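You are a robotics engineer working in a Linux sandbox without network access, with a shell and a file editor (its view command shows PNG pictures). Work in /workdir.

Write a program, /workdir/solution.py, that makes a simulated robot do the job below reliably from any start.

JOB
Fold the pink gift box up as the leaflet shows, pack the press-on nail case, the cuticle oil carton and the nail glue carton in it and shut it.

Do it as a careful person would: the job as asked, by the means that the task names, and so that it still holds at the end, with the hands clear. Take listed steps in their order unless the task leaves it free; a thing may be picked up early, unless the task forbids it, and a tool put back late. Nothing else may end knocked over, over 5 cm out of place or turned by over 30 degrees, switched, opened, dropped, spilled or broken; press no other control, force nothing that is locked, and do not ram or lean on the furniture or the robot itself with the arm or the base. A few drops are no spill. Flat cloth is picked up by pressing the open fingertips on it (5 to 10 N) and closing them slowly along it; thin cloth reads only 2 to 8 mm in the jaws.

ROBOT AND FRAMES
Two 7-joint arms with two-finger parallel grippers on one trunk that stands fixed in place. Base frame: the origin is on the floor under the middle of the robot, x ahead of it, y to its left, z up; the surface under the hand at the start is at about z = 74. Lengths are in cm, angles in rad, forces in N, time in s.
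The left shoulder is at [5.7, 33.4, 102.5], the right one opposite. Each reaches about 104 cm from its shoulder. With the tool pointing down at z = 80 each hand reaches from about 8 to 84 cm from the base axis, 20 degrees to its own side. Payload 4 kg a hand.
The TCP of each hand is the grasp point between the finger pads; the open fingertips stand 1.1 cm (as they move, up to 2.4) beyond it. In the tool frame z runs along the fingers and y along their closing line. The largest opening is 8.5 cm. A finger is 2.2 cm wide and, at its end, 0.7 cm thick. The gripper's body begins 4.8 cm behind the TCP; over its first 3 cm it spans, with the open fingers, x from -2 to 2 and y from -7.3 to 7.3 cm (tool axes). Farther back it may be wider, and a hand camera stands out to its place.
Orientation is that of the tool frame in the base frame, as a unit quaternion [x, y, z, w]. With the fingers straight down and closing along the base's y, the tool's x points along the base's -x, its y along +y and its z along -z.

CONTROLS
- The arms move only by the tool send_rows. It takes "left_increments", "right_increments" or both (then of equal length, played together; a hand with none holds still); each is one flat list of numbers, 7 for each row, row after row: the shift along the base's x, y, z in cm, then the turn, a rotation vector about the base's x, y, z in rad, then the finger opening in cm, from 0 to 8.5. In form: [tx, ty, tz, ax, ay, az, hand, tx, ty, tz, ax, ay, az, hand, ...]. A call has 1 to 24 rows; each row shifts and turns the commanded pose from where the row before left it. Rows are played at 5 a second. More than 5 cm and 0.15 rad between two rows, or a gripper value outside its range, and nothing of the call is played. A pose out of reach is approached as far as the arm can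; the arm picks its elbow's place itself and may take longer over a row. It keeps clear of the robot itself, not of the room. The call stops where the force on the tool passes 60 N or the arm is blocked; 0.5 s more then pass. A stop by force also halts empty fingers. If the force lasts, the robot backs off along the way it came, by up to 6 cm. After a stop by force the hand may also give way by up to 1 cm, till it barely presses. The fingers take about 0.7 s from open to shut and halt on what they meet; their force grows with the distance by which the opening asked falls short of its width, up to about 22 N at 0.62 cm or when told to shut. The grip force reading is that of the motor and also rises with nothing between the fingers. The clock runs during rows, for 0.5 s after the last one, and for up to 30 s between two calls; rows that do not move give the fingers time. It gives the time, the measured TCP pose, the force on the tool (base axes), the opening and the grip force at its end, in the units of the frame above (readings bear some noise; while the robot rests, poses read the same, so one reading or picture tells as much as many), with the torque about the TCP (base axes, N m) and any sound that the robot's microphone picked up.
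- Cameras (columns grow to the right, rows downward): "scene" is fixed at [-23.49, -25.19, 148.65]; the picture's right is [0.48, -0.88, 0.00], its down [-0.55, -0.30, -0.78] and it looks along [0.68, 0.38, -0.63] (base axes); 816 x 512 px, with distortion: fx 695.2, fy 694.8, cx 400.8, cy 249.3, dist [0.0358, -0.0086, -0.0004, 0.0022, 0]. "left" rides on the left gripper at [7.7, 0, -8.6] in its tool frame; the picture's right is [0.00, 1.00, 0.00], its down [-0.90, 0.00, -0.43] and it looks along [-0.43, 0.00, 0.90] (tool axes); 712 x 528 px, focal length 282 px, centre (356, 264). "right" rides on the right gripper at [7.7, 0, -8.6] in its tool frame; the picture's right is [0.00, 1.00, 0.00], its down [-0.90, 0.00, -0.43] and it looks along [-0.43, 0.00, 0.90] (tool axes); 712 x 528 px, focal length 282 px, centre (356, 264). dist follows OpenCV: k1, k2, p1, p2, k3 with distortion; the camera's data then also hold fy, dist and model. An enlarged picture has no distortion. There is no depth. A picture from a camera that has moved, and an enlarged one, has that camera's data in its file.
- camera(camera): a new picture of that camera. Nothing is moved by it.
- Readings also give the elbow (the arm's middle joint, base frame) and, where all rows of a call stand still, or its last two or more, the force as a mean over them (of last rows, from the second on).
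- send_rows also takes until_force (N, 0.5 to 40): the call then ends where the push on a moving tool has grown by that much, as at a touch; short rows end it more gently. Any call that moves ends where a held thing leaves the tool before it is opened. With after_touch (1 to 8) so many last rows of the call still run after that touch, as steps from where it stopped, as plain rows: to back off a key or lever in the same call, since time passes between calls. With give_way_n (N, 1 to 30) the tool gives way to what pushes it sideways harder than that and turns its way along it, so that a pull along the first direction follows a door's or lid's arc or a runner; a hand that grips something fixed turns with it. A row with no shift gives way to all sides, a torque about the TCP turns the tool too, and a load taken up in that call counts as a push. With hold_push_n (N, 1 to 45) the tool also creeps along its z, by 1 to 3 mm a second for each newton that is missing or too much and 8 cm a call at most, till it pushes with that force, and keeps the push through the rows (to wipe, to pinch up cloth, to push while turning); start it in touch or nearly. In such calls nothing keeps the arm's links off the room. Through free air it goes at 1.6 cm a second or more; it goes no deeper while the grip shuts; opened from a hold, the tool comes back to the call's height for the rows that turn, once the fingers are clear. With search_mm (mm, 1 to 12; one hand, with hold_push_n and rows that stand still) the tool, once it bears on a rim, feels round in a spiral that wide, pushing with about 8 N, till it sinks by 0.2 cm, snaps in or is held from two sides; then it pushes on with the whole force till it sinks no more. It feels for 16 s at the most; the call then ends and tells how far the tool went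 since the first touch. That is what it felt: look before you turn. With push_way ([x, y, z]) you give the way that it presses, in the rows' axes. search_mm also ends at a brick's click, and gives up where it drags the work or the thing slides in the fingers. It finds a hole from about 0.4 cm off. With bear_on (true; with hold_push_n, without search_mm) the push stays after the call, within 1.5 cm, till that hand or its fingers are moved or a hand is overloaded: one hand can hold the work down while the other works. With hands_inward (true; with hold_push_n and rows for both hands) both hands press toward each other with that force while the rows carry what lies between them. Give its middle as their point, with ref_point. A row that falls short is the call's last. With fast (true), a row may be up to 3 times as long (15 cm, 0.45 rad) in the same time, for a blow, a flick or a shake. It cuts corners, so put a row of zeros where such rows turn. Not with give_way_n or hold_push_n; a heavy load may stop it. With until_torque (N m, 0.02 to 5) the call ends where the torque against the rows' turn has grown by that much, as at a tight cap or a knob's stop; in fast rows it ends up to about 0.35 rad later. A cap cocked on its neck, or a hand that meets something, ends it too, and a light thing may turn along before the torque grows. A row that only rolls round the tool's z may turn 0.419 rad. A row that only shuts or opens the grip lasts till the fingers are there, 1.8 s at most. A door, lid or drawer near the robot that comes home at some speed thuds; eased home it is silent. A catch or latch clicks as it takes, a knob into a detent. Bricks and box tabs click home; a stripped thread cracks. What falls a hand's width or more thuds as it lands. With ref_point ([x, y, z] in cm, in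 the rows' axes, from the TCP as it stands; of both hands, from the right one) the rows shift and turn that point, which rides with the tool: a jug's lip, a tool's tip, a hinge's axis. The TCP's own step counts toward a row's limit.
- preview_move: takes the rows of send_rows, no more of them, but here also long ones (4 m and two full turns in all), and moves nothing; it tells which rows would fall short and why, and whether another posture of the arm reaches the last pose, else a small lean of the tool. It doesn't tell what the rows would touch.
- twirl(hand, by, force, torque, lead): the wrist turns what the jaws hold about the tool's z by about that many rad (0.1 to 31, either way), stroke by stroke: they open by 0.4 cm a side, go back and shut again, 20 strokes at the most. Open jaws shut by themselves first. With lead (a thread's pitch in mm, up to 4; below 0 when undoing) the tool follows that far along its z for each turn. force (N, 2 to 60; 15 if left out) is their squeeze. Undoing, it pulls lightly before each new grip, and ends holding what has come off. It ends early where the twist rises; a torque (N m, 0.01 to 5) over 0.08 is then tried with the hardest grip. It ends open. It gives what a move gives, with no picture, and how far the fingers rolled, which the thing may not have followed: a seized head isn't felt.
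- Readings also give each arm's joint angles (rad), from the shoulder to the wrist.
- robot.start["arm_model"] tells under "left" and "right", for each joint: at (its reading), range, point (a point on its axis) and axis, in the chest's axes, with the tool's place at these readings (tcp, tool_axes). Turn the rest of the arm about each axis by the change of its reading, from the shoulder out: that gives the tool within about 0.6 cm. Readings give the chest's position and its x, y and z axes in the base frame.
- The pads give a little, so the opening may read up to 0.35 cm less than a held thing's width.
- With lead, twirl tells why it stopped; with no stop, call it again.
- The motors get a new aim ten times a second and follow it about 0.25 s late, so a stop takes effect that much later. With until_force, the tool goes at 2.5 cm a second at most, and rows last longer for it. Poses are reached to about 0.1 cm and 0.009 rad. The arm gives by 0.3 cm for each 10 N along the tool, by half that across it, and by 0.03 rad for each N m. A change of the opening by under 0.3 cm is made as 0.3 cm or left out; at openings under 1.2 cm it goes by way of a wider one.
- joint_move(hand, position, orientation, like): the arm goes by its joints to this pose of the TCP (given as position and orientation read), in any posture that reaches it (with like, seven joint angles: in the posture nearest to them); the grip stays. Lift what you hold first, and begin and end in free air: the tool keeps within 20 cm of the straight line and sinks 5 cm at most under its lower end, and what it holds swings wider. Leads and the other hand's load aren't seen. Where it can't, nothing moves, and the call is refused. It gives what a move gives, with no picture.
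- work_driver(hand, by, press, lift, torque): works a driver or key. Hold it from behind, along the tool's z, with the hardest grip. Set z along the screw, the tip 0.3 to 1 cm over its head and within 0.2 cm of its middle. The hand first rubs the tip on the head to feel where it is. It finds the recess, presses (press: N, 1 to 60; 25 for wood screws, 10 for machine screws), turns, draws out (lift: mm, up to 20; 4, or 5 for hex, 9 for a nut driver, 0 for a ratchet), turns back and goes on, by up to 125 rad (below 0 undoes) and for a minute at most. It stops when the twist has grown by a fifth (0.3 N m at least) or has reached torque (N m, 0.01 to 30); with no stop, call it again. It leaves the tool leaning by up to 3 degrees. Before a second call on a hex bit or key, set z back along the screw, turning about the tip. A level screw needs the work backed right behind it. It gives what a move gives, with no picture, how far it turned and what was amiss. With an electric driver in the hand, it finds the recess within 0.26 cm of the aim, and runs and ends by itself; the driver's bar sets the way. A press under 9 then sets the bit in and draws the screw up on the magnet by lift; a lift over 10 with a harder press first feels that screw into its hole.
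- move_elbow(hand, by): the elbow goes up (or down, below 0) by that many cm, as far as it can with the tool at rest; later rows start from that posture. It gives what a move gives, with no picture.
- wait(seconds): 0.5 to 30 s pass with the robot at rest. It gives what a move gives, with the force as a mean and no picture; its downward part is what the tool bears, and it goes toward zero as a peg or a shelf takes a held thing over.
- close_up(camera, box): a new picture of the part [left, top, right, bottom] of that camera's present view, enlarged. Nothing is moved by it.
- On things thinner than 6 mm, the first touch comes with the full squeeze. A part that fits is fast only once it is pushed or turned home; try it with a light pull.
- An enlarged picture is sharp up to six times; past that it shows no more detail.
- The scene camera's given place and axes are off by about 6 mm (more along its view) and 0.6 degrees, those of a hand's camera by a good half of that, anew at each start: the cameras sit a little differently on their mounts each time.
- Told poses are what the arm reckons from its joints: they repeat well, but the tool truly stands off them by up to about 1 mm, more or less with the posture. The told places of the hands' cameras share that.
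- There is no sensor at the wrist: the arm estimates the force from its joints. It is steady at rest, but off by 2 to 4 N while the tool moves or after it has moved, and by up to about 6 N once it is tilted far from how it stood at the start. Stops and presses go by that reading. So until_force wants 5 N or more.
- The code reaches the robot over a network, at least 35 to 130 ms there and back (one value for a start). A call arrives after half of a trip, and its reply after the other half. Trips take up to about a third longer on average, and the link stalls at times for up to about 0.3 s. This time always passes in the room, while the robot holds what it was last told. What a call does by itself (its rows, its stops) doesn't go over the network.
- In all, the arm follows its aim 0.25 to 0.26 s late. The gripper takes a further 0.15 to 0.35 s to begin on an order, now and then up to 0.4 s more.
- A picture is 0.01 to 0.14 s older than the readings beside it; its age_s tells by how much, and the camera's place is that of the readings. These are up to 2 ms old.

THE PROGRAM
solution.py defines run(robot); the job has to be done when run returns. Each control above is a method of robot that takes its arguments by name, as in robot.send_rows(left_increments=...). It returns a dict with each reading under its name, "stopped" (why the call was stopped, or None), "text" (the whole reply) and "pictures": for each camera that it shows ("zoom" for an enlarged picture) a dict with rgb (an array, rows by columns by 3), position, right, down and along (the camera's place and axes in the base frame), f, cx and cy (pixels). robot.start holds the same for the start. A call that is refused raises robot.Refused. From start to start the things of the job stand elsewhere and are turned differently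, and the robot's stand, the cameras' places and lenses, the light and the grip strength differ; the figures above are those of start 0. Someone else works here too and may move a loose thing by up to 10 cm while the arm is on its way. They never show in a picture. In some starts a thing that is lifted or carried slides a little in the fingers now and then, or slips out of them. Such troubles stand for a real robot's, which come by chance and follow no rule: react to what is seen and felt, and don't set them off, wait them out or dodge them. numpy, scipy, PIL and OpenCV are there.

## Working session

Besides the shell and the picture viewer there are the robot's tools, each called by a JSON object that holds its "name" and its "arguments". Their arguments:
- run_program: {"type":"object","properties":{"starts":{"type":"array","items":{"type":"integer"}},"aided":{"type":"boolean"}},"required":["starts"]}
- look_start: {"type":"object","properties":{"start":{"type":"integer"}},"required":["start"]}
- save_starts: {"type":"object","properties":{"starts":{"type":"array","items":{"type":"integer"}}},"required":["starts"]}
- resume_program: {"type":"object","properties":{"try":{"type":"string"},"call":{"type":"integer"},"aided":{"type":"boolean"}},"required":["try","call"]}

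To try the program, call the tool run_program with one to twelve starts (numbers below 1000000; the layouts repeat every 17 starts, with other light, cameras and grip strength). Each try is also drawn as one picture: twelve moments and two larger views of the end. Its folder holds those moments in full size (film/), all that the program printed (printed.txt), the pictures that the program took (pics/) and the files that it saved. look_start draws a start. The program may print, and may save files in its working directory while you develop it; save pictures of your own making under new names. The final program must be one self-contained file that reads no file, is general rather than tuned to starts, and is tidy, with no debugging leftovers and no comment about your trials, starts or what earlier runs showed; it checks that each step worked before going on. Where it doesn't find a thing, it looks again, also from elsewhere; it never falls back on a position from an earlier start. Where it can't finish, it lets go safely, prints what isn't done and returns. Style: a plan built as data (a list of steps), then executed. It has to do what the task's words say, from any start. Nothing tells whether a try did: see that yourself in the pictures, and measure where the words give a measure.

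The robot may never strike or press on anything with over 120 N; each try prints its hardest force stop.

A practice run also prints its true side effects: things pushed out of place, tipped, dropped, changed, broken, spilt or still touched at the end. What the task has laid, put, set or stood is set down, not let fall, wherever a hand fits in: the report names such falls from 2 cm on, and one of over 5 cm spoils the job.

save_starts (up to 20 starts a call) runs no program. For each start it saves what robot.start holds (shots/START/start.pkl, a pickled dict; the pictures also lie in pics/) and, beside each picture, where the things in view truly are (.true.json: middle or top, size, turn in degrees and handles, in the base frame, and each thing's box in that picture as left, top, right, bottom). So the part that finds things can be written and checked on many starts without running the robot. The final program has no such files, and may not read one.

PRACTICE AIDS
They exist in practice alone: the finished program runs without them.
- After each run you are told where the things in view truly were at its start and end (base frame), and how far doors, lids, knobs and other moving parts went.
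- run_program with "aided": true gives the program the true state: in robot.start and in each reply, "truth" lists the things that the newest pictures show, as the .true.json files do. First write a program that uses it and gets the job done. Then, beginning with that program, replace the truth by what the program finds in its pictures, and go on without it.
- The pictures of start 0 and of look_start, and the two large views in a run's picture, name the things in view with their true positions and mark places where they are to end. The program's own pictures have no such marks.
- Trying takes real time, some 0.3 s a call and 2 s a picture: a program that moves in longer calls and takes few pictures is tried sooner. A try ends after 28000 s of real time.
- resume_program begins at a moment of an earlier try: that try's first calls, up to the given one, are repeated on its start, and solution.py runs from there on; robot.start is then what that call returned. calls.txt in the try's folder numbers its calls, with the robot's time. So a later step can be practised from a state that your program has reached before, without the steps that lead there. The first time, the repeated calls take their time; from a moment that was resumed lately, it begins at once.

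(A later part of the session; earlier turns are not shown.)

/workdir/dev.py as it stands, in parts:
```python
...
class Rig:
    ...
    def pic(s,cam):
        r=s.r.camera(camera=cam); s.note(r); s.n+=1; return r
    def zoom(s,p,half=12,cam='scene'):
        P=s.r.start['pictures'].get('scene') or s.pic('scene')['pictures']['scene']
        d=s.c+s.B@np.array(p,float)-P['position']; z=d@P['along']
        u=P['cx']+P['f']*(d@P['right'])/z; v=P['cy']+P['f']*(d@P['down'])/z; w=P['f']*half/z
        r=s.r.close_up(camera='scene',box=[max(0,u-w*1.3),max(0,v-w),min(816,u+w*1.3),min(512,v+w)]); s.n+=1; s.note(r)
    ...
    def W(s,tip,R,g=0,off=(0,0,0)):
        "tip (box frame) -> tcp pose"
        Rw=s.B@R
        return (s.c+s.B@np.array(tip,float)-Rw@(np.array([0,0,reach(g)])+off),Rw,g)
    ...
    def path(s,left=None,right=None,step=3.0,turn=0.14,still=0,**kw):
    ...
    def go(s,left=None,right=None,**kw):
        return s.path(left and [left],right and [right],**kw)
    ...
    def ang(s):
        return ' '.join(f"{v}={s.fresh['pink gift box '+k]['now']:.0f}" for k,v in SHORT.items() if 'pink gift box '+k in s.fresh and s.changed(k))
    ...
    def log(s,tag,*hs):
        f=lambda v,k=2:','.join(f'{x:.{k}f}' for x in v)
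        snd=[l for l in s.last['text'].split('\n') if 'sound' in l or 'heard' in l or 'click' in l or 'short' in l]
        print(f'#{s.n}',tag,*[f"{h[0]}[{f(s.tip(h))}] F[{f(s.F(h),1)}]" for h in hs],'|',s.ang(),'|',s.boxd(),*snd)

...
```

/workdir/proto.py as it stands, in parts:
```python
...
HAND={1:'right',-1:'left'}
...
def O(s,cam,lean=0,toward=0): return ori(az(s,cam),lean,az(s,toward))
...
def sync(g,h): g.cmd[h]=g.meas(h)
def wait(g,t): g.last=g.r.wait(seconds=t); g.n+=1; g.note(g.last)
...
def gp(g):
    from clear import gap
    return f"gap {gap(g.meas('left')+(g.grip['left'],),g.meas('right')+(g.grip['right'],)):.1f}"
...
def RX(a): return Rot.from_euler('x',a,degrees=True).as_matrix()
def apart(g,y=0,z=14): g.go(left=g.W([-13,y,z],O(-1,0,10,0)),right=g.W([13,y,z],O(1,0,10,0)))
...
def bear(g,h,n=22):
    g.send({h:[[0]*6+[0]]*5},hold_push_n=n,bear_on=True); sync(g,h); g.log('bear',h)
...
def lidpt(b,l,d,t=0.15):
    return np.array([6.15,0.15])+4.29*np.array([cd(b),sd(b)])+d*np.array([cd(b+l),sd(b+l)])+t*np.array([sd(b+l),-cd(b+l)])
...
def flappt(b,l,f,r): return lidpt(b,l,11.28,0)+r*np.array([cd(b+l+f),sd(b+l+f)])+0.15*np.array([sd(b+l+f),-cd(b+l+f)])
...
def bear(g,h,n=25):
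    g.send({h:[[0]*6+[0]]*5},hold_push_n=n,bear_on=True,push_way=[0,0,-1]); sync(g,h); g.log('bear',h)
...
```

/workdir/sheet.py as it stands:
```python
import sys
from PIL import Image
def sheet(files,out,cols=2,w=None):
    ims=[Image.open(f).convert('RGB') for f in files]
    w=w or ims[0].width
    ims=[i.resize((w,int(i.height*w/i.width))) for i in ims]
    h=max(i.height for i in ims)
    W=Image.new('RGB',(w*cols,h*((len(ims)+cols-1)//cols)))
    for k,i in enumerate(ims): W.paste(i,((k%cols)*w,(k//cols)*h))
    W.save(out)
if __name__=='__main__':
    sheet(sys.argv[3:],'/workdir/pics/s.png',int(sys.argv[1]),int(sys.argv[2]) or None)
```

{"name": "resume_program", "arguments": {"try": "runs/041_start11", "call": 173, "aided": true}}

```text
start 11: the program ran to its end; ended at 439 s after 81 calls; force stops 0; side effects: none; picture: runs/042_start11/film.png
truly, at the start (base frame, cm): pink gift box middle [37.3, 3.8, 74.1], turned -98.0 degrees; press-on nail case middle [46.6, -30.1, 75.6], turned 156.0 degrees; pink gift box inside top [37.5, 3.8, 74.3], turned -98.0 degrees; cuticle oil carton middle [39.3, -26.8, 75.8], turned 66.0 degrees; nail glue carton middle [33.1, -24.0, 75.6], turned 66.0 degrees; pink gift box left lid wing middle [54.8, 10.7, 74.1], turned to 0.0 degrees (shut 90.0, open 0.0); pink gift box lid middle [53.3, 1.6, 74.1], turned to -0.0 degrees (shut 90.0, open 0.0); pink gift box left back ear middle [46.9, 12.9, 74.1], turned to 0.0 degrees (shut 90.0, open 0.0); pink gift box back wall middle [45.5, 2.7, 74.1], turned to -0.0 degrees (shut 90.0, open 0.0); pink gift box lid flap middle [60.5, 0.5, 74.1], turned to 0.0 degrees (shut 90.0, open 0.0); pink gift box right lid wing middle [52.2, -7.7, 74.1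], turned to 0.0 degrees (shut 90.0, open 0.0); pink gift box left side middle [38.7, 14.0, 74.1], turned to 0.0 degrees (shut 90.0, open 0.0); pink gift box right back ear middle [44.0, -7.5, 74.1], turned to 0.0 degrees (shut 90.0, open 0.0); pink gift box right side middle [35.8, -6.4, 74.1], turned to 0.0 degrees (shut 90.0, open 0.0); pink gift box left front ear middle [30.3, 15.2, 74.1], turned to -0.0 degrees (shut 90.0, open 0.0); pink gift box front wall middle [29.0, 5.0, 74.1], turned to -0.0 degrees (shut 90.0, open 0.0)
truly, at the end (base frame, cm): pink gift box middle [28.0, 4.1, 74.1], turned -92.0 degrees; press-on nail case middle [46.6, -30.1, 75.6], turned 156.0 degrees; pink gift box inside top [28.1, 4.1, 74.3], turned -92.0 degrees; cuticle oil carton middle [39.3, -26.8, 75.8], turned 66.0 degrees; nail glue carton middle [33.1, -24.0, 75.6], turned 66.0 degrees; pink gift box right lid wing middle [38.1, -4.1, 83.2], turned to 87.3 degrees (shut 90.0, open 0.0); pink gift box left lid wing middle [38.7, 11.4, 83.3], turned to 91.2 degrees (shut 90.0, open 0.0); pink gift box lid flap middle [41.3, 3.6, 88.7], turned to 62.9 degrees (shut 90.0, open 0.0); pink gift box lid middle [39.7, 3.7, 82.3], turned to 16.0 degrees (shut 90.0, open 0.0); pink gift box right back ear middle [33.7, -1.8, 76.3], turned to 86.0 degrees (shut 90.0, open 0.0); pink gift box right side middle [27.6, -4.1, 76.3], turned to 89.7 degrees (shut 90.0, open 0.0); pink gift box left back ear middle [34.2, 9.6, 76.3], turned to 85.7 degrees (shut 90.0, open 0.0); pink gift box left side middle [28.3, 12.3, 76.3], turned to 89.3 degrees (shut 90.0, open 0.0); pink gift box back wall middle [35.6, 3.8, 75.7], turned to 46.3 degrees (shut 90.0, open 0.0); pink gift box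 wall top middle [22.1, 4.3, 78.4], turned to 91.8 degrees (shut 90.0, open 0.0); order board middle [40.0, -27.1, 74.4], turned 66.0 degrees
truly, parts that move: pink gift box left lid wing turns from 90 (shut) to 0 (open) degrees: 0 at the start, 0 to 91.3 on the way, 91.2 at the end; pink gift box lid turns from 90 (shut) to 0 (open) degrees: -0 at the start, -0 to 40.8 on the way, 16 at the end; pink gift box left back ear turns from 90 (shut) to 0 (open) degrees: 0 at the start, 0 to 90.1 on the way, 85.7 at the end; pink gift box back wall turns from 90 (shut) to 0 (open) degrees: -0 at the start, -0 to 90.6 on the way, 46.3 at the end; pink gift box lid flap turns from 90 (shut) to 0 (open) degrees: 0 at the start, 0 to 111 on the way, 62.9 at the end; pink gift box right lid wing turns from 90 (shut) to 0 (open) degrees: 0 at the start, 0 to 156.3 on the way, 87.3 at the end; pink gift box left side turns from 90 (shut) to 0 (open) degrees: 0 at the start, 0 to 89.4 on the way, 89.3 at the end; pink gift box right back ear turns from 90 (shut) to 0 (open) degrees: 0 at the start, 0 to 90.1 on the way, 86 at the end
,2.69] F[4.6,-1.5,1.4] | Rw=85 | box 0.0,1.8,4.5,1 t44
#11 over r-2.41 z1.30 gap 1.8 r[6.39,17.46,1.29] F[1.7,0.3,4.3] | fw=89 Rw=156 | box 0.0,1.8,4.5,1 t44
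#13 done r2.39 z7.98 gap 8.6 r[11.19,17.31,7.97] F[0.1,-1.5,0.3] | Rw=90 | box 0.0,1.8,4.5,1 t44
#25 ready | bw=42 | box 0.0,0.0,0.1,0 t0
#27 bear r[1.60,-5.84,4.62] F[6.8,-0.5,21.3] |  | box 0.0,0.0,0.2,0 t0
#30 88,14 gap 3.0 l[-0.88,5.27,14.59] F[0.7,-0.5,0.2] | Rbe=90 bw=91 lid=9 | box -0.1,-0.0,0.3,0 t1
#32 slid gap 3.0 l[-0.87,5.92,7.96] F[-0.5,1.0,2.6] | Lbe=90 lid=19 | box -0.1,-0.0,0.1,0 t0
#34 45 gap 2.1 l[-0.85,4.69,7.18] F[-0.7,1.5,2.6] | lid=41 | box -0.1,-0.0,0.1,0 t0
#36 holder off gap 5.0 l[-0.88,4.59,7.05] F[-0.7,-0.7,-0.3] | Lbe=87 Rbe=87 bw=55 lid=18 | box 0.6,-7.7,0.2,5 t0
#38 66 gap 4.4 l[-0.93,3.76,5.95] F[0.7,0.9,0.9] |  | box 0.6,-8.5,0.1,5 t0
#41 flap 60 gap 2.4 r[1.55,-7.37,6.60] F[1.4,0.4,-0.2] | bw=53 | box 0.7,-8.9,0.1,5 t0
#43 flap 75 gap 2.3 r[1.57,-6.93,6.10] F[1.4,0.7,-0.7] |  | box 0.7,-9.0,0.1,6 t0
#45 flap 90 gap 2.0 r[1.56,-6.44,5.81] F[1.7,-0.9,0.0] |  | box 0.7,-9.0,0.1,6 t0
#47 flap 104 gap 1.7 r[1.57,-5.85,5.55] F[1.2,-1.4,-0.4] |  | box 0.7,-9.1,0.1,6 t0
#49 down 71 gap 1.7 r[1.53,-6.04,4.66] F[1.5,-0.2,-0.5] | bw=52 | box 0.7,-9.3,0.1,6 t0
#51 down 76 gap 1.5 r[1.55,-6.11,3.67] F[3.1,-1.3,1.0] | bw=49 flap=66 | box 0.7,-10.2,0.1,6 t0
#55 B off gap 2.2 r[1.59,-7.67,4.18] F[2.1,-1.2,0.7] |  | box 0.8,-10.2,0.1,6 t0
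#57 B on lid gap -1.2 r[1.60,-3.70,5.45] F[0.6,0.6,1.6] |  | box 0.8,-10.3,0.1,6 t0
OFF left [-1.15  0.23 -3.32] [] [0.367, 0.66, -0.213, 1.583, -0.11, 1.009, -0.349]
#60 A off gap 7.8 l[-12.93,4.00,18.03] F[2.9,-0.1,0.0] | lid=17 flap=63 | box 0.8,-10.3,0.1,6 t0
#62 z 5.6 gap 7.9 r[1.55,-3.73,4.54] F[1.6,-1.0,1.7] |  | box 0.8,-10.3,0.1,6 t0
#64 z 5.0 gap 8.0 r[1.54,-3.69,3.99] F[1.7,0.9,3.5] | flap=65 | box 0.8,-10.3,0.1,6 t0
#66 z 4.6 gap 8.1 r[1.55,-3.76,3.61] F[1.4,-0.2,3.0] | bw=48 flap=72 | box 0.8,-10.3,0.1,6 t0
#68 z 4.3 gap 8.1 r[1.54,-3.74,3.31] F[0.8,-0.7,3.2] | Lbe=86 flap=77 | box 0.8,-10.3,0.1,6 t0
#70 z 4.0 gap 8.1 r[1.55,-3.69,2.99] F[1.6,-1.0,2.5] | Rbe=86 bw=46 flap=83 | box 0.8,-10.3,0.1,6 t0
#73 up gap 7.7 r[1.57,-3.67,6.00] F[0.8,-0.7,0.6] | bw=47 flap=63 | box 0.8,-10.5,0.1,5 t0
#75 apart gap 19.3 l[-12.94,0.01,15.99] F[0.1,0.4,-0.3] | Rw=87 | box 0.9,-10.4,0.1,5 t0
#77 10s gap 19.2 l[-12.92,0.03,16.01] F[0.2,0.2,-0.2] |  | box 0.9,-10.4,0.1,5 t0
#79 40s gap 19.2 l[-12.92,0.03,16.01] F[-0.0,0.2,-0.2] |  | box 0.9,-10.4,0.1,5 t0
```

```bash
cd /workdir; cat >> proto.py <<'EOF'
def close(g,s=-1,b0=44):
    h=HAND[s]; o=HAND[-s]; go=lambda poses,**k:g.path(**{h:poses},**k); go2=lambda poses,**k:g.path(**{o:poses},**k)
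    H=RX(25)@O(-s,90)
    Q=lambda y,z,R=H:g.W([-s*0.5,y,z],R,0,(1.1,0,0))
    go2([Q(-5.4,10),Q(-5.4,5.6)]); bear(g,o,25)
    def P(y,z,lean=0): return g.W([s*0.5,y,z],RX(-lean)@O(s,90),0,(-1.1,0,0))
    def lg(t,h=h): g.pic('scene'); g.log(t+' '+gp(g),h)
    def C(b,l,d=11.28): y,z=lidpt(b,l,d); return P(y+0.05,z-1.0)
    y,z=lidpt(b0-5,0,11.28)
    go([P(y+1,z+8),P(y+1,z-1)])
    go([C(60,10),C(75,12),C(88,14)],step=1); lg('88,14')
    go([P(*lidpt(90,22,7),10),P(*lidpt(90,30,3.5),20),P(*lidpt(90,40,1.8),27)],step=1); lg('slid')
    go([P(*lidpt(90,l,1.7,0.0),27) for l in (50,58)],step=0.5); lg('58')
    bear(g,h,18); lg('flat')
    sync(g,o); go2([Q(-5.8,5.5),Q(-9,6.5)]); lg('holder off')
    R=RX(8)@O(-s,90)
    y,z=flappt(90,63,50,2.4); go2([Q(y-1,z+0.8,R)])
    for l,f in ((63,65),(63,85),(63,104),(70,104),(76,104)):
        go2([Q(*flappt(90,l,f,2.4),R)],step=0.3); lg(f'flap {l} {f}',o)
    g.zoom([0,-3,4],8)
    go([P(*lidpt(90,80,1.7,-0.4),10)]); lg('A 10')
    go2([Q(-6.5,5.3,R)],step=0.5); lg('B off',o)
    R=RX(5)@O(-s,90); go([P(4,7,10)],step=0.5); lg('A up'); go([P(5,14,15)]); g.go(**{h:g.W([s*13,4,18],O(s,45,10,0))}); lg('A off')
    go2([Q(-7,9,R),Q(-2.5,9,R),Q(-2.5,6.5,R)]); lg('B on lid',o)
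    for z in (5.6,5.0,4.6,4.3): go2([Q(-2.5,z,R)],step=0.3); lg(f'z {z}',o)
    wait(g,3); go2([Q(-2.5,7,R)],step=0.5); lg('up',o); apart(g,0,16); lg('apart'); wait(g,10); lg('10s');  wait(g,30); lg('40s'); g.zoom([0,0,2],10)
EOF
cat > solution.py <<'EOF'
from sys import path; path.insert(0,'/workdir')
from proto import *
def run(robot):
    g=Rig(robot); g.grip={'left':0,'right':0}; g.ang()
    close(g)
EOF
```

```text
(no output)
```

{"name": "resume_program", "arguments": {"try": "runs/042_start11", "call": 198, "aided": true}}

```text
start 11: the program ran to its end; ended at 441 s after 56 calls; force stops 0; side effects: none; picture: runs/043_start11/film.png
truly, at the start (base frame, cm): pink gift box middle [37.3, 3.8, 74.1], turned -98.0 degrees; press-on nail case middle [46.6, -30.1, 75.6], turned 156.0 degrees; pink gift box inside top [37.5, 3.8, 74.3], turned -98.0 degrees; cuticle oil carton middle [39.3, -26.8, 75.8], turned 66.0 degrees; nail glue carton middle [33.1, -24.0, 75.6], turned 66.0 degrees; pink gift box left lid wing middle [54.8, 10.7, 74.1], turned to 0.0 degrees (shut 90.0, open 0.0); pink gift box lid middle [53.3, 1.6, 74.1], turned to -0.0 degrees (shut 90.0, open 0.0); pink gift box left back ear middle [46.9, 12.9, 74.1], turned to 0.0 degrees (shut 90.0, open 0.0); pink gift box back wall middle [45.5, 2.7, 74.1], turned to -0.0 degrees (shut 90.0, open 0.0); pink gift box lid flap middle [60.5, 0.5, 74.1], turned to 0.0 degrees (shut 90.0, open 0.0); pink gift box right lid wing middle [52.2, -7.7, 74.1], turned to 0.0 degrees (shut 90.0, open 0.0); pink gift box left side middle [38.7, 14.0, 74.1], turned to 0.0 degrees (shut 90.0, open 0.0); pink gift box right back ear middle [44.0, -7.5, 74.1], turned to 0.0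 degrees (shut 90.0, open 0.0); pink gift box right side middle [35.8, -6.4, 74.1], turned to 0.0 degrees (shut 90.0, open 0.0); pink gift box left front ear middle [30.3, 15.2, 74.1], turned to -0.0 degrees (shut 90.0, open 0.0); pink gift box front wall middle [29.0, 5.0, 74.1], turned to -0.0 degrees (shut 90.0, open 0.0)
truly, at the end (base frame, cm): pink gift box middle [38.9, 3.8, 74.1], turned -97.0 degrees; press-on nail case middle [46.6, -30.1, 75.6], turned 156.0 degrees; pink gift box inside top [39.1, 3.8, 74.3], turned -97.0 degrees; cuticle oil carton middle [39.3, -26.8, 75.8], turned 66.0 degrees; nail glue carton middle [33.1, -24.0, 75.6], turned 66.0 degrees; pink gift box left lid wing middle [40.3, 11.4, 76.5], turned to 90.5 degrees (shut 90.0, open 0.0); pink gift box left side middle [39.9, 11.9, 76.3], turned to 89.8 degrees (shut 90.0, open 0.0); pink gift box right lid wing middle [38.6, -4.0, 76.5], turned to 89.1 degrees (shut 90.0, open 0.0); pink gift box right side middle [38.0, -4.3, 76.3], turned to 89.8 degrees (shut 90.0, open 0.0); pink gift box left front ear middle [33.8, 9.9, 76.3], turned to 89.5 degrees (shut 90.0, open 0.0); pink gift box right front ear middle [32.5, -1.0, 76.3], turned to 89.5 degrees (shut 90.0, open 0.0); pink gift box left back ear middle [45.4, 8.8, 76.3], turned to 89.3 degrees (shut 90.0, open 0.0); pink gift box right back ear middle [44.1, -2.6, 76.3], turned to 89.3 degrees (shut 90.0, open 0.0); pink gift box lid middle [39.6, 3.7, 78.1], turned to 96.1 degrees (shut 90.0, open 0.0); pink gift box wall top middle [33.1, 4.5, 78.4], turned to 91.6 degrees (shut 90.0, open 0.0); pink gift box inner wall middle [33.5, 4.4, 76.3], turned to 87.5 degrees (shut 90.0, open 0.0)
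truly, parts that move: pink gift box left lid wing turns from 90 (shut) to 0 (open) degrees: 0 at the start, 0 to 91.3 on the way, 90.5 at the end; pink gift box lid turns from 90 (shut) to 0 (open) degrees: -0 at the start, -0 to 96.1 on the way, 96.1 at the end; pink gift box left back ear turns from 90 (shut) to 0 (open) degrees: 0 at the start, 0 to 90.2 on the way, 89.3 at the end; pink gift box back wall turns from 90 (shut) to 0 (open) degrees: -0 at the start, -0 to 90.6 on the way, 87.3 at the end; pink gift box lid flap turns from 90 (shut) to 0 (open) degrees: 0 at the start, 0 to 104 on the way, 83.4 at the end; pink gift box right lid wing turns from 90 (shut) to 0 (open) degrees: 0 at the start, 0 to 156.3 on the way, 89.1 at the end; pink gift box left side turns from 90 (shut) to 0 (open) degrees: 0 at the start, 0 to 89.8 on the way, 89.8 at the end; pink gift box right back ear turns from 90 (shut) to 0 (open) degrees: 0 at the start, 0 to 90.2 on the way, 89.3 at the end
#2 bear r[0.43,-6.37,4.42] F[6.8,-1.2,27.8] |  | box 0.0,0.0,0.2,0 t0
#5 88,14 gap 5.3 l[-0.45,5.28,14.66] F[0.0,-0.1,0.2] | Rbe=90 fw=91 bw=91 lid=9 | box -0.1,-0.0,0.3,0 t2
#7 slid gap 8.5 l[-0.46,6.33,5.83] F[-0.3,4.3,4.8] | Lbe=90 lid=23 | box -0.1,-0.0,0.1,0 t0
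#9 58 gap 8.2 l[-0.43,6.01,5.40] F[-0.7,1.6,8.3] | lid=38 | box -0.1,-0.0,0.1,0 t0
#10 bear l[-0.41,5.77,4.69] F[0.2,-0.4,16.6] | lid=61 | box -0.1,-0.0,0.1,0 t0
#11 flat gap 8.2 l[-0.41,5.77,4.69] F[0.2,-0.4,16.6] |  | box -0.1,-0.0,0.1,0 t0
#13 holder off gap 11.7 l[-0.40,5.82,4.64] F[0.3,-0.5,16.6] | fw=89 lid=62 flap=62 | box -0.1,-0.0,0.1,0 t0
#16 flap 63 65 gap 5.1 r[0.68,-7.10,7.04] F[2.4,-0.7,0.3] | lid=64 flap=79 | box -0.1,-0.0,0.1,0 t0
#18 flap 63 85 gap 4.4 r[0.67,-6.48,6.47] F[0.8,-3.5,1.6] | lid=65 flap=92 | box -0.1,-0.0,0.1,0 t0
#20 flap 63 104 gap 3.7 r[0.68,-5.81,6.11] F[1.7,-4.3,1.3] | bw=88 lid=68 flap=104 | box 0.0,0.0,0.1,0 t0
#22 flap 70 104 gap 3.7 r[0.68,-6.09,4.76] F[1.4,-2.3,0.5] | lid=75 flap=102 | box 0.0,0.0,0.1,0 t0
#24 flap 76 104 gap 3.7 r[0.71,-6.06,4.55] F[6.7,-4.4,21.1] | lid=76 | box 0.0,0.0,0.1,0 t0
#28 A 10 gap 0.2 l[-0.35,6.07,4.56] F[-2.2,4.8,23.3] | Rfe=90 bw=87 lid=83 flap=99 | box 0.0,0.0,0.1,0 t0
#30 B off gap 1.6 r[0.56,-7.51,4.28] F[-1.1,2.1,6.4] | bw=88 lid=84 flap=93 | box 0.0,0.0,0.1,0 t0
#32 A up gap 0.9 l[-0.53,4.98,5.74] F[0.7,-0.4,-0.2] | bw=86 lid=80 flap=92 | box -0.1,-0.1,0.1,0 t0
#35 A off gap 8.1 l[-13.12,3.91,16.97] F[0.5,-0.5,0.5] |  | box -0.1,-0.1,0.1,0 t0
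#37 B on lid gap 6.2 r[0.65,-3.67,5.35] F[0.8,-1.8,-0.1] | bw=87 lid=90 flap=89 | box -0.2,0.5,0.1,0 t0
#39 z 5.6 gap 6.3 r[0.66,-3.65,4.46] F[-1.1,0.1,1.3] | lid=94 flap=86 | box -0.2,0.5,0.1,0 t0
#41 z 5.0 gap 6.4 r[0.62,-3.67,4.00] F[0.8,0.4,4.3] | lid=96 flap=84 | box -0.2,0.5,0.1,0 t0
#43 z 4.6 gap 6.4 r[0.61,-3.66,3.98] F[2.8,-0.6,10.8] |  | box -0.2,0.5,0.1,0 t0
#45 z 4.3 gap 6.4 r[0.61,-3.66,3.95] F[4.2,-1.2,17.0] |  | box -0.2,0.5,0.1,0 t0
#48 up gap 6.2 r[0.69,-3.62,5.89] F[1.1,0.2,0.7] |  | box -0.2,0.5,0.1,0 t0
#50 apart gap 19.3 l[-13.05,-0.03,14.92] F[1.5,0.5,-0.5] |  | box -0.2,0.5,0.1,0 t0
#52 10s gap 19.3 l[-13.08,-0.03,14.91] F[1.1,0.6,-0.3] |  | box -0.2,0.5,0.1,0 t0
#54 40s gap 19.3 l[-13.07,-0.03,14.91] F[1.3,0.7,-0.1] |  | box -0.2,0.5,0.1,0 t0
```

```bash
cd /workdir; ls runs/043_start11/pics | grep zoom; python3 sheet.py 2 700 $(ls runs/043_start11/pics/*zoom.png | tail -2)
```

```text
268_zoom.json
268_zoom.png
299_zoom.json
299_zoom.png
```

View /workdir/pics/s.png

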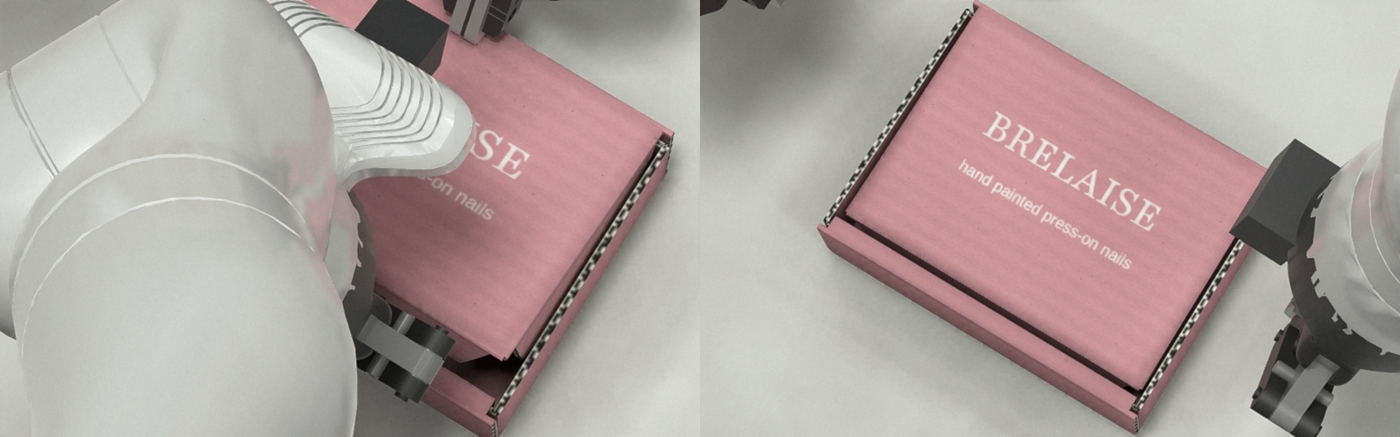

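```bash
cd /workdir; ls; wc -l *.py; cat dev.py
```

```text
__pycache__
aided_tray.py
boxm.py
clear.py
dev.py
geo.py
last.sh
lay.py
pics
proto.py
rect.py
runs
sheet.py
shots
solution.py
start0
t1.py
topview.py
   11 aided_tray.py
   29 boxm.py
   20 clear.py
  133 dev.py
   20 geo.py
   22 lay.py
  298 proto.py
   18 rect.py
   12 sheet.py
    5 solution.py
   10 t1.py
   33 topview.py
  611 total
import numpy as np, math, pickle, time
from scipy.spatial.transform import Rotation as Rot
np.set_printoptions(precision=2, suppress=True, linewidth=160)
def unit(v):
    v=np.array(v,float); return v/np.linalg.norm(v)
def frame(z,y):
    z=unit(z); y=np.array(y,float); y=unit(y-z*(y@z)); return np.column_stack([np.cross(y,z),y,z])
def rz(deg): return Rot.from_euler('z',deg,degrees=True).as_matrix()
def sd(a): return math.sin(math.radians(a))
def cd(a): return math.cos(math.radians(a))
DOWN=frame([0,0,-1],[0,1,0])
def reach(w):
    "tip beyond TCP at opening w"
    return 2.38-5.72+math.sqrt(5.72**2-(w/2-0.6)**2)+0.03
def ori(cam,lean=0,toward=0):
    "camera azimuth (box frame, deg); body leans by lean deg toward azimuth"
    R=rz(cam-180)@DOWN
    return Rot.from_rotvec(math.radians(lean)*np.array([-sd(toward),cd(toward),0])).as_matrix()@R
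SHORT={'left side':'Ls','right side':'Rs','left front ear':'Lfe','right front ear':'Rfe','left back ear':'Lbe','right back ear':'Rbe','front wall':'fw','wall top':'wt','inner wall':'iw','back wall':'bw','lid':'lid','lid flap':'flap','left lid wing':'Lw','right lid wing':'Rw'}
class Rig:
    def __init__(s,robot):
        s.r=robot; s.last=robot.start; s.cmd={}; s.grip={}; s.n=0; s.T={}
        for h in ('left','right'):
            s.cmd[h]=s.meas(h); s.grip[h]=min(8.5,max(0,robot.start[h+'_grip_width']))
            if s.grip[h]<0.05: s.grip[h]=0
        s.note(robot.start); s.setbox()
    def note(s,r):
        s.fresh={t['name']:t for t in r.get('truth',[])}; s.T.update(s.fresh)
    def setbox(s):
        if 'pink gift box' not in s.fresh: s.pic('scene')
        b=s.T['pink gift box']; s.c=np.array(b['centre']); s.c[2]=74; s.B=rz(b['yaw']); s.yaw=b['yaw']
    def pic(s,cam):
        r=s.r.camera(camera=cam); s.note(r); s.n+=1; return r
    def zoom(s,p,half=12,cam='scene'):
        P=s.r.start['pictures'].get('scene') or s.pic('scene')['pictures']['scene']
        d=s.c+s.B@np.array(p,float)-P['position']; z=d@P['along']
        u=P['cx']+P['f']*(d@P['right'])/z; v=P['cy']+P['f']*(d@P['down'])/z; w=P['f']*half/z
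        r=s.r.close_up(camera='scene',box=[max(0,u-w*1.3),max(0,v-w),min(816,u+w*1.3),min(512,v+w)]); s.n+=1; s.note(r)
    def meas(s,h):
        return np.array(s.last[h+'_position'],float), Rot.from_quat(s.last[h+'_orientation']).as_matrix()
    def W(s,tip,R,g=0,off=(0,0,0)):
        "tip (box frame) -> tcp pose"
        Rw=s.B@R
        return (s.c+s.B@np.array(tip,float)-Rw@(np.array([0,0,reach(g)])+off),Rw,g)
    def tip(s,h,cmd=False,off=(0,0,0)):
        p,R=s.cmd[h] if cmd else s.meas(h)
        return s.B.T@(p+R@(np.array([0,0,reach(s.grip[h])])+off)-s.c)
    def F(s,h): return s.B.T@np.array(s.last[h+'_wrist_force'])
    def send(s,rows,**kw):
        n=len(next(iter(rows.values())))
        for k in range(0,n,24):
            s.last=s.r.send_rows(**{h+'_increments':[float(x) for r in v[k:k+24] for x in r] for h,v in rows.items()},**kw); s.n+=1
            s.note(s.last)
            if s.last['stopped'] is None and k+24>=n:
                for h in rows:
                    if np.linalg.norm(s.meas(h)[0]-s.cmd[h][0])>2.0: print('OFF',h,s.meas(h)[0]-s.cmd[h][0],[l for l in s.last['text'].split('\n') if 'row' in l],s.last[h+'_joint angles'])
            if s.last['stopped']:
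                if 'until_force' not in kw: print('STOP',s.last['stopped'])
                for h in rows: s.cmd[h]=s.meas(h)
                break
        return s.last
    def path(s,left=None,right=None,step=3.0,turn=0.14,still=0,**kw):
        T={h:v for h,v in (('left',left),('right',right)) if v is not None}
        rows={h:[] for h in T}
        for i in range(max(len(v) for v in T.values())):
            n=1
            for h,v in T.items():
                p,R,g=v[min(i,len(v)-1)]; p0,R0=s.cmd[h]
                n=max(n,math.ceil(np.linalg.norm(p-p0)/step-1e-6),math.ceil(Rot.from_matrix(R@R0.T).magnitude()/turn))
            for h,v in T.items():
                p,R,g=v[min(i,len(v)-1)]; p0,R0=s.cmd[h]
                rows[h]+=[list((np.array(p)-p0)/n)+list(Rot.from_matrix(R@R0.T).as_rotvec()/n)+[g]]*n
                s.cmd[h]=(np.array(p,float),R); s.grip[h]=g
        for h in T: rows[h]+=[[0]*6+[s.grip[h]]]*still
        return s.send(rows,**kw)
    def go(s,left=None,right=None,**kw):
        return s.path(left and [left],right and [right],**kw)
    def shift(s,h,d,g=None,**kw):
        p,R=s.cmd[h]
        return s.go(**{h:(p+s.B@np.array(d,float),R,s.grip[h] if g is None else g)},**kw)
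    def touch(s,h,d,f=5,step=0.25):
        s.shift(h,d,step=step,until_force=f); return s.last['stopped']
    def ang(s):
        return ' '.join(f"{v}={s.fresh['pink gift box '+k]['now']:.0f}" for k,v in SHORT.items() if 'pink gift box '+k in s.fresh and s.changed(k))
    def changed(s,k):
        v=s.fresh['pink gift box '+k]['now']; P=s.__dict__.setdefault('prev',{})
        if abs(v-P.get(k,0))>=0.9: P[k]=v; return True
    def boxd(s):
        b=s.fresh.get('pink gift box')
        if not b: return ''
        d=s.B.T@(np.array(b['centre'])-s.c)
        return f"box {d[0]:.1f},{d[1]:.1f},{d[2]:.1f},{b['yaw']-s.yaw:.0f} t{b['tilt']}"
    def log(s,tag,*hs):
        f=lambda v,k=2:','.join(f'{x:.{k}f}' for x in v)
        snd=[l for l in s.last['text'].split('\n') if 'sound' in l or 'heard' in l or 'click' in l or 'short' in l]
        print(f'#{s.n}',tag,*[f"{h[0]}[{f(s.tip(h))}] F[{f(s.F(h),1)}]" for h in hs],'|',s.ang(),'|',s.boxd(),*snd)

class Model:
    def __init__(s,start,h):
        m=start['arm_model'][h]; C=np.array(start['chest axes']).T; o=np.array(start['chest position'])
        s.at=np.array(m['at']); s.lim=np.array(m['range']); s.pt=np.array(m['point'])@C.T+o
        s.ax=np.array([unit(a) for a in m['axis']])@C.T; s.tcp=C@m['tcp']+o; s.R=C@np.array(m['tool_axes']).T; s.h=h
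    def fk(s,q):
        R=np.eye(3); t=np.zeros(3); P=[];A=[]
        Rs=Rot.from_rotvec(s.ax*(np.array(q)-s.at)[:,None]).as_matrix()
        for i in range(7):
            P.append(R@s.pt[i]+t); A.append(R@s.ax[i])
            t=t+R@(s.pt[i]-Rs[i]@s.pt[i]); R=R@Rs[i]
        return R@s.tcp+t,R@s.R,np.array(P),np.array(A)
    def ik(s,p,R,q=None,sw=0.0):
        "posture with q3 near sw"
        best=None
        side=1 if s.h=='left' else -1
        az=math.atan2(p[1]-s.pt[1][1],p[0]-s.pt[1][0])
        for q7 in (-2,0,2):
            q=np.array([-side*az,0.7,sw,1.5,0,1.0,q7])
            for it in range(60):
                c,Rc,P,A=s.fk(q)
                e=np.r_[(p-c)/30,Rot.from_matrix(R@Rc.T).as_rotvec(),sw-q[2]]
                J=np.vstack([np.cross(A,c-P).T/30,A.T,np.eye(7)[2]])
                dq=np.linalg.solve(J.T@J+1e-3*np.eye(7),J.T@e); q=q+dq*min(1,0.4/max(1e-9,abs(dq).max()))
                if abs(e).max()<1e-4: break
            q=(q+np.pi)%(2*np.pi)-np.pi
            if abs(e).max()<1e-3: return q
        return None
MODELS={}
def station(g,h,pose,sw=-0.4):
    if h not in MODELS: MODELS[h]=Model(g.r.start if 'arm_model' in g.r.start else pickle.load(open('/workdir/shots/11/start.pkl','rb')),h)
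    p,R,w=pose
    q=MODELS[h].ik(p,R,sw=sw)
    g.last=g.r.joint_move(hand=h,position=[float(x) for x in p],orientation=[float(x) for x in Rot.from_matrix(R).as_quat()],like=[float(x) for x in np.clip(q,-3.05,3.05)]); g.n+=1
    g.note(g.last); g.cmd[h]=(p,R)
    if g.last['stopped']: print('station',h,q,np.array(g.last[h+'_joint angles']),g.last['stopped'] or '')
```

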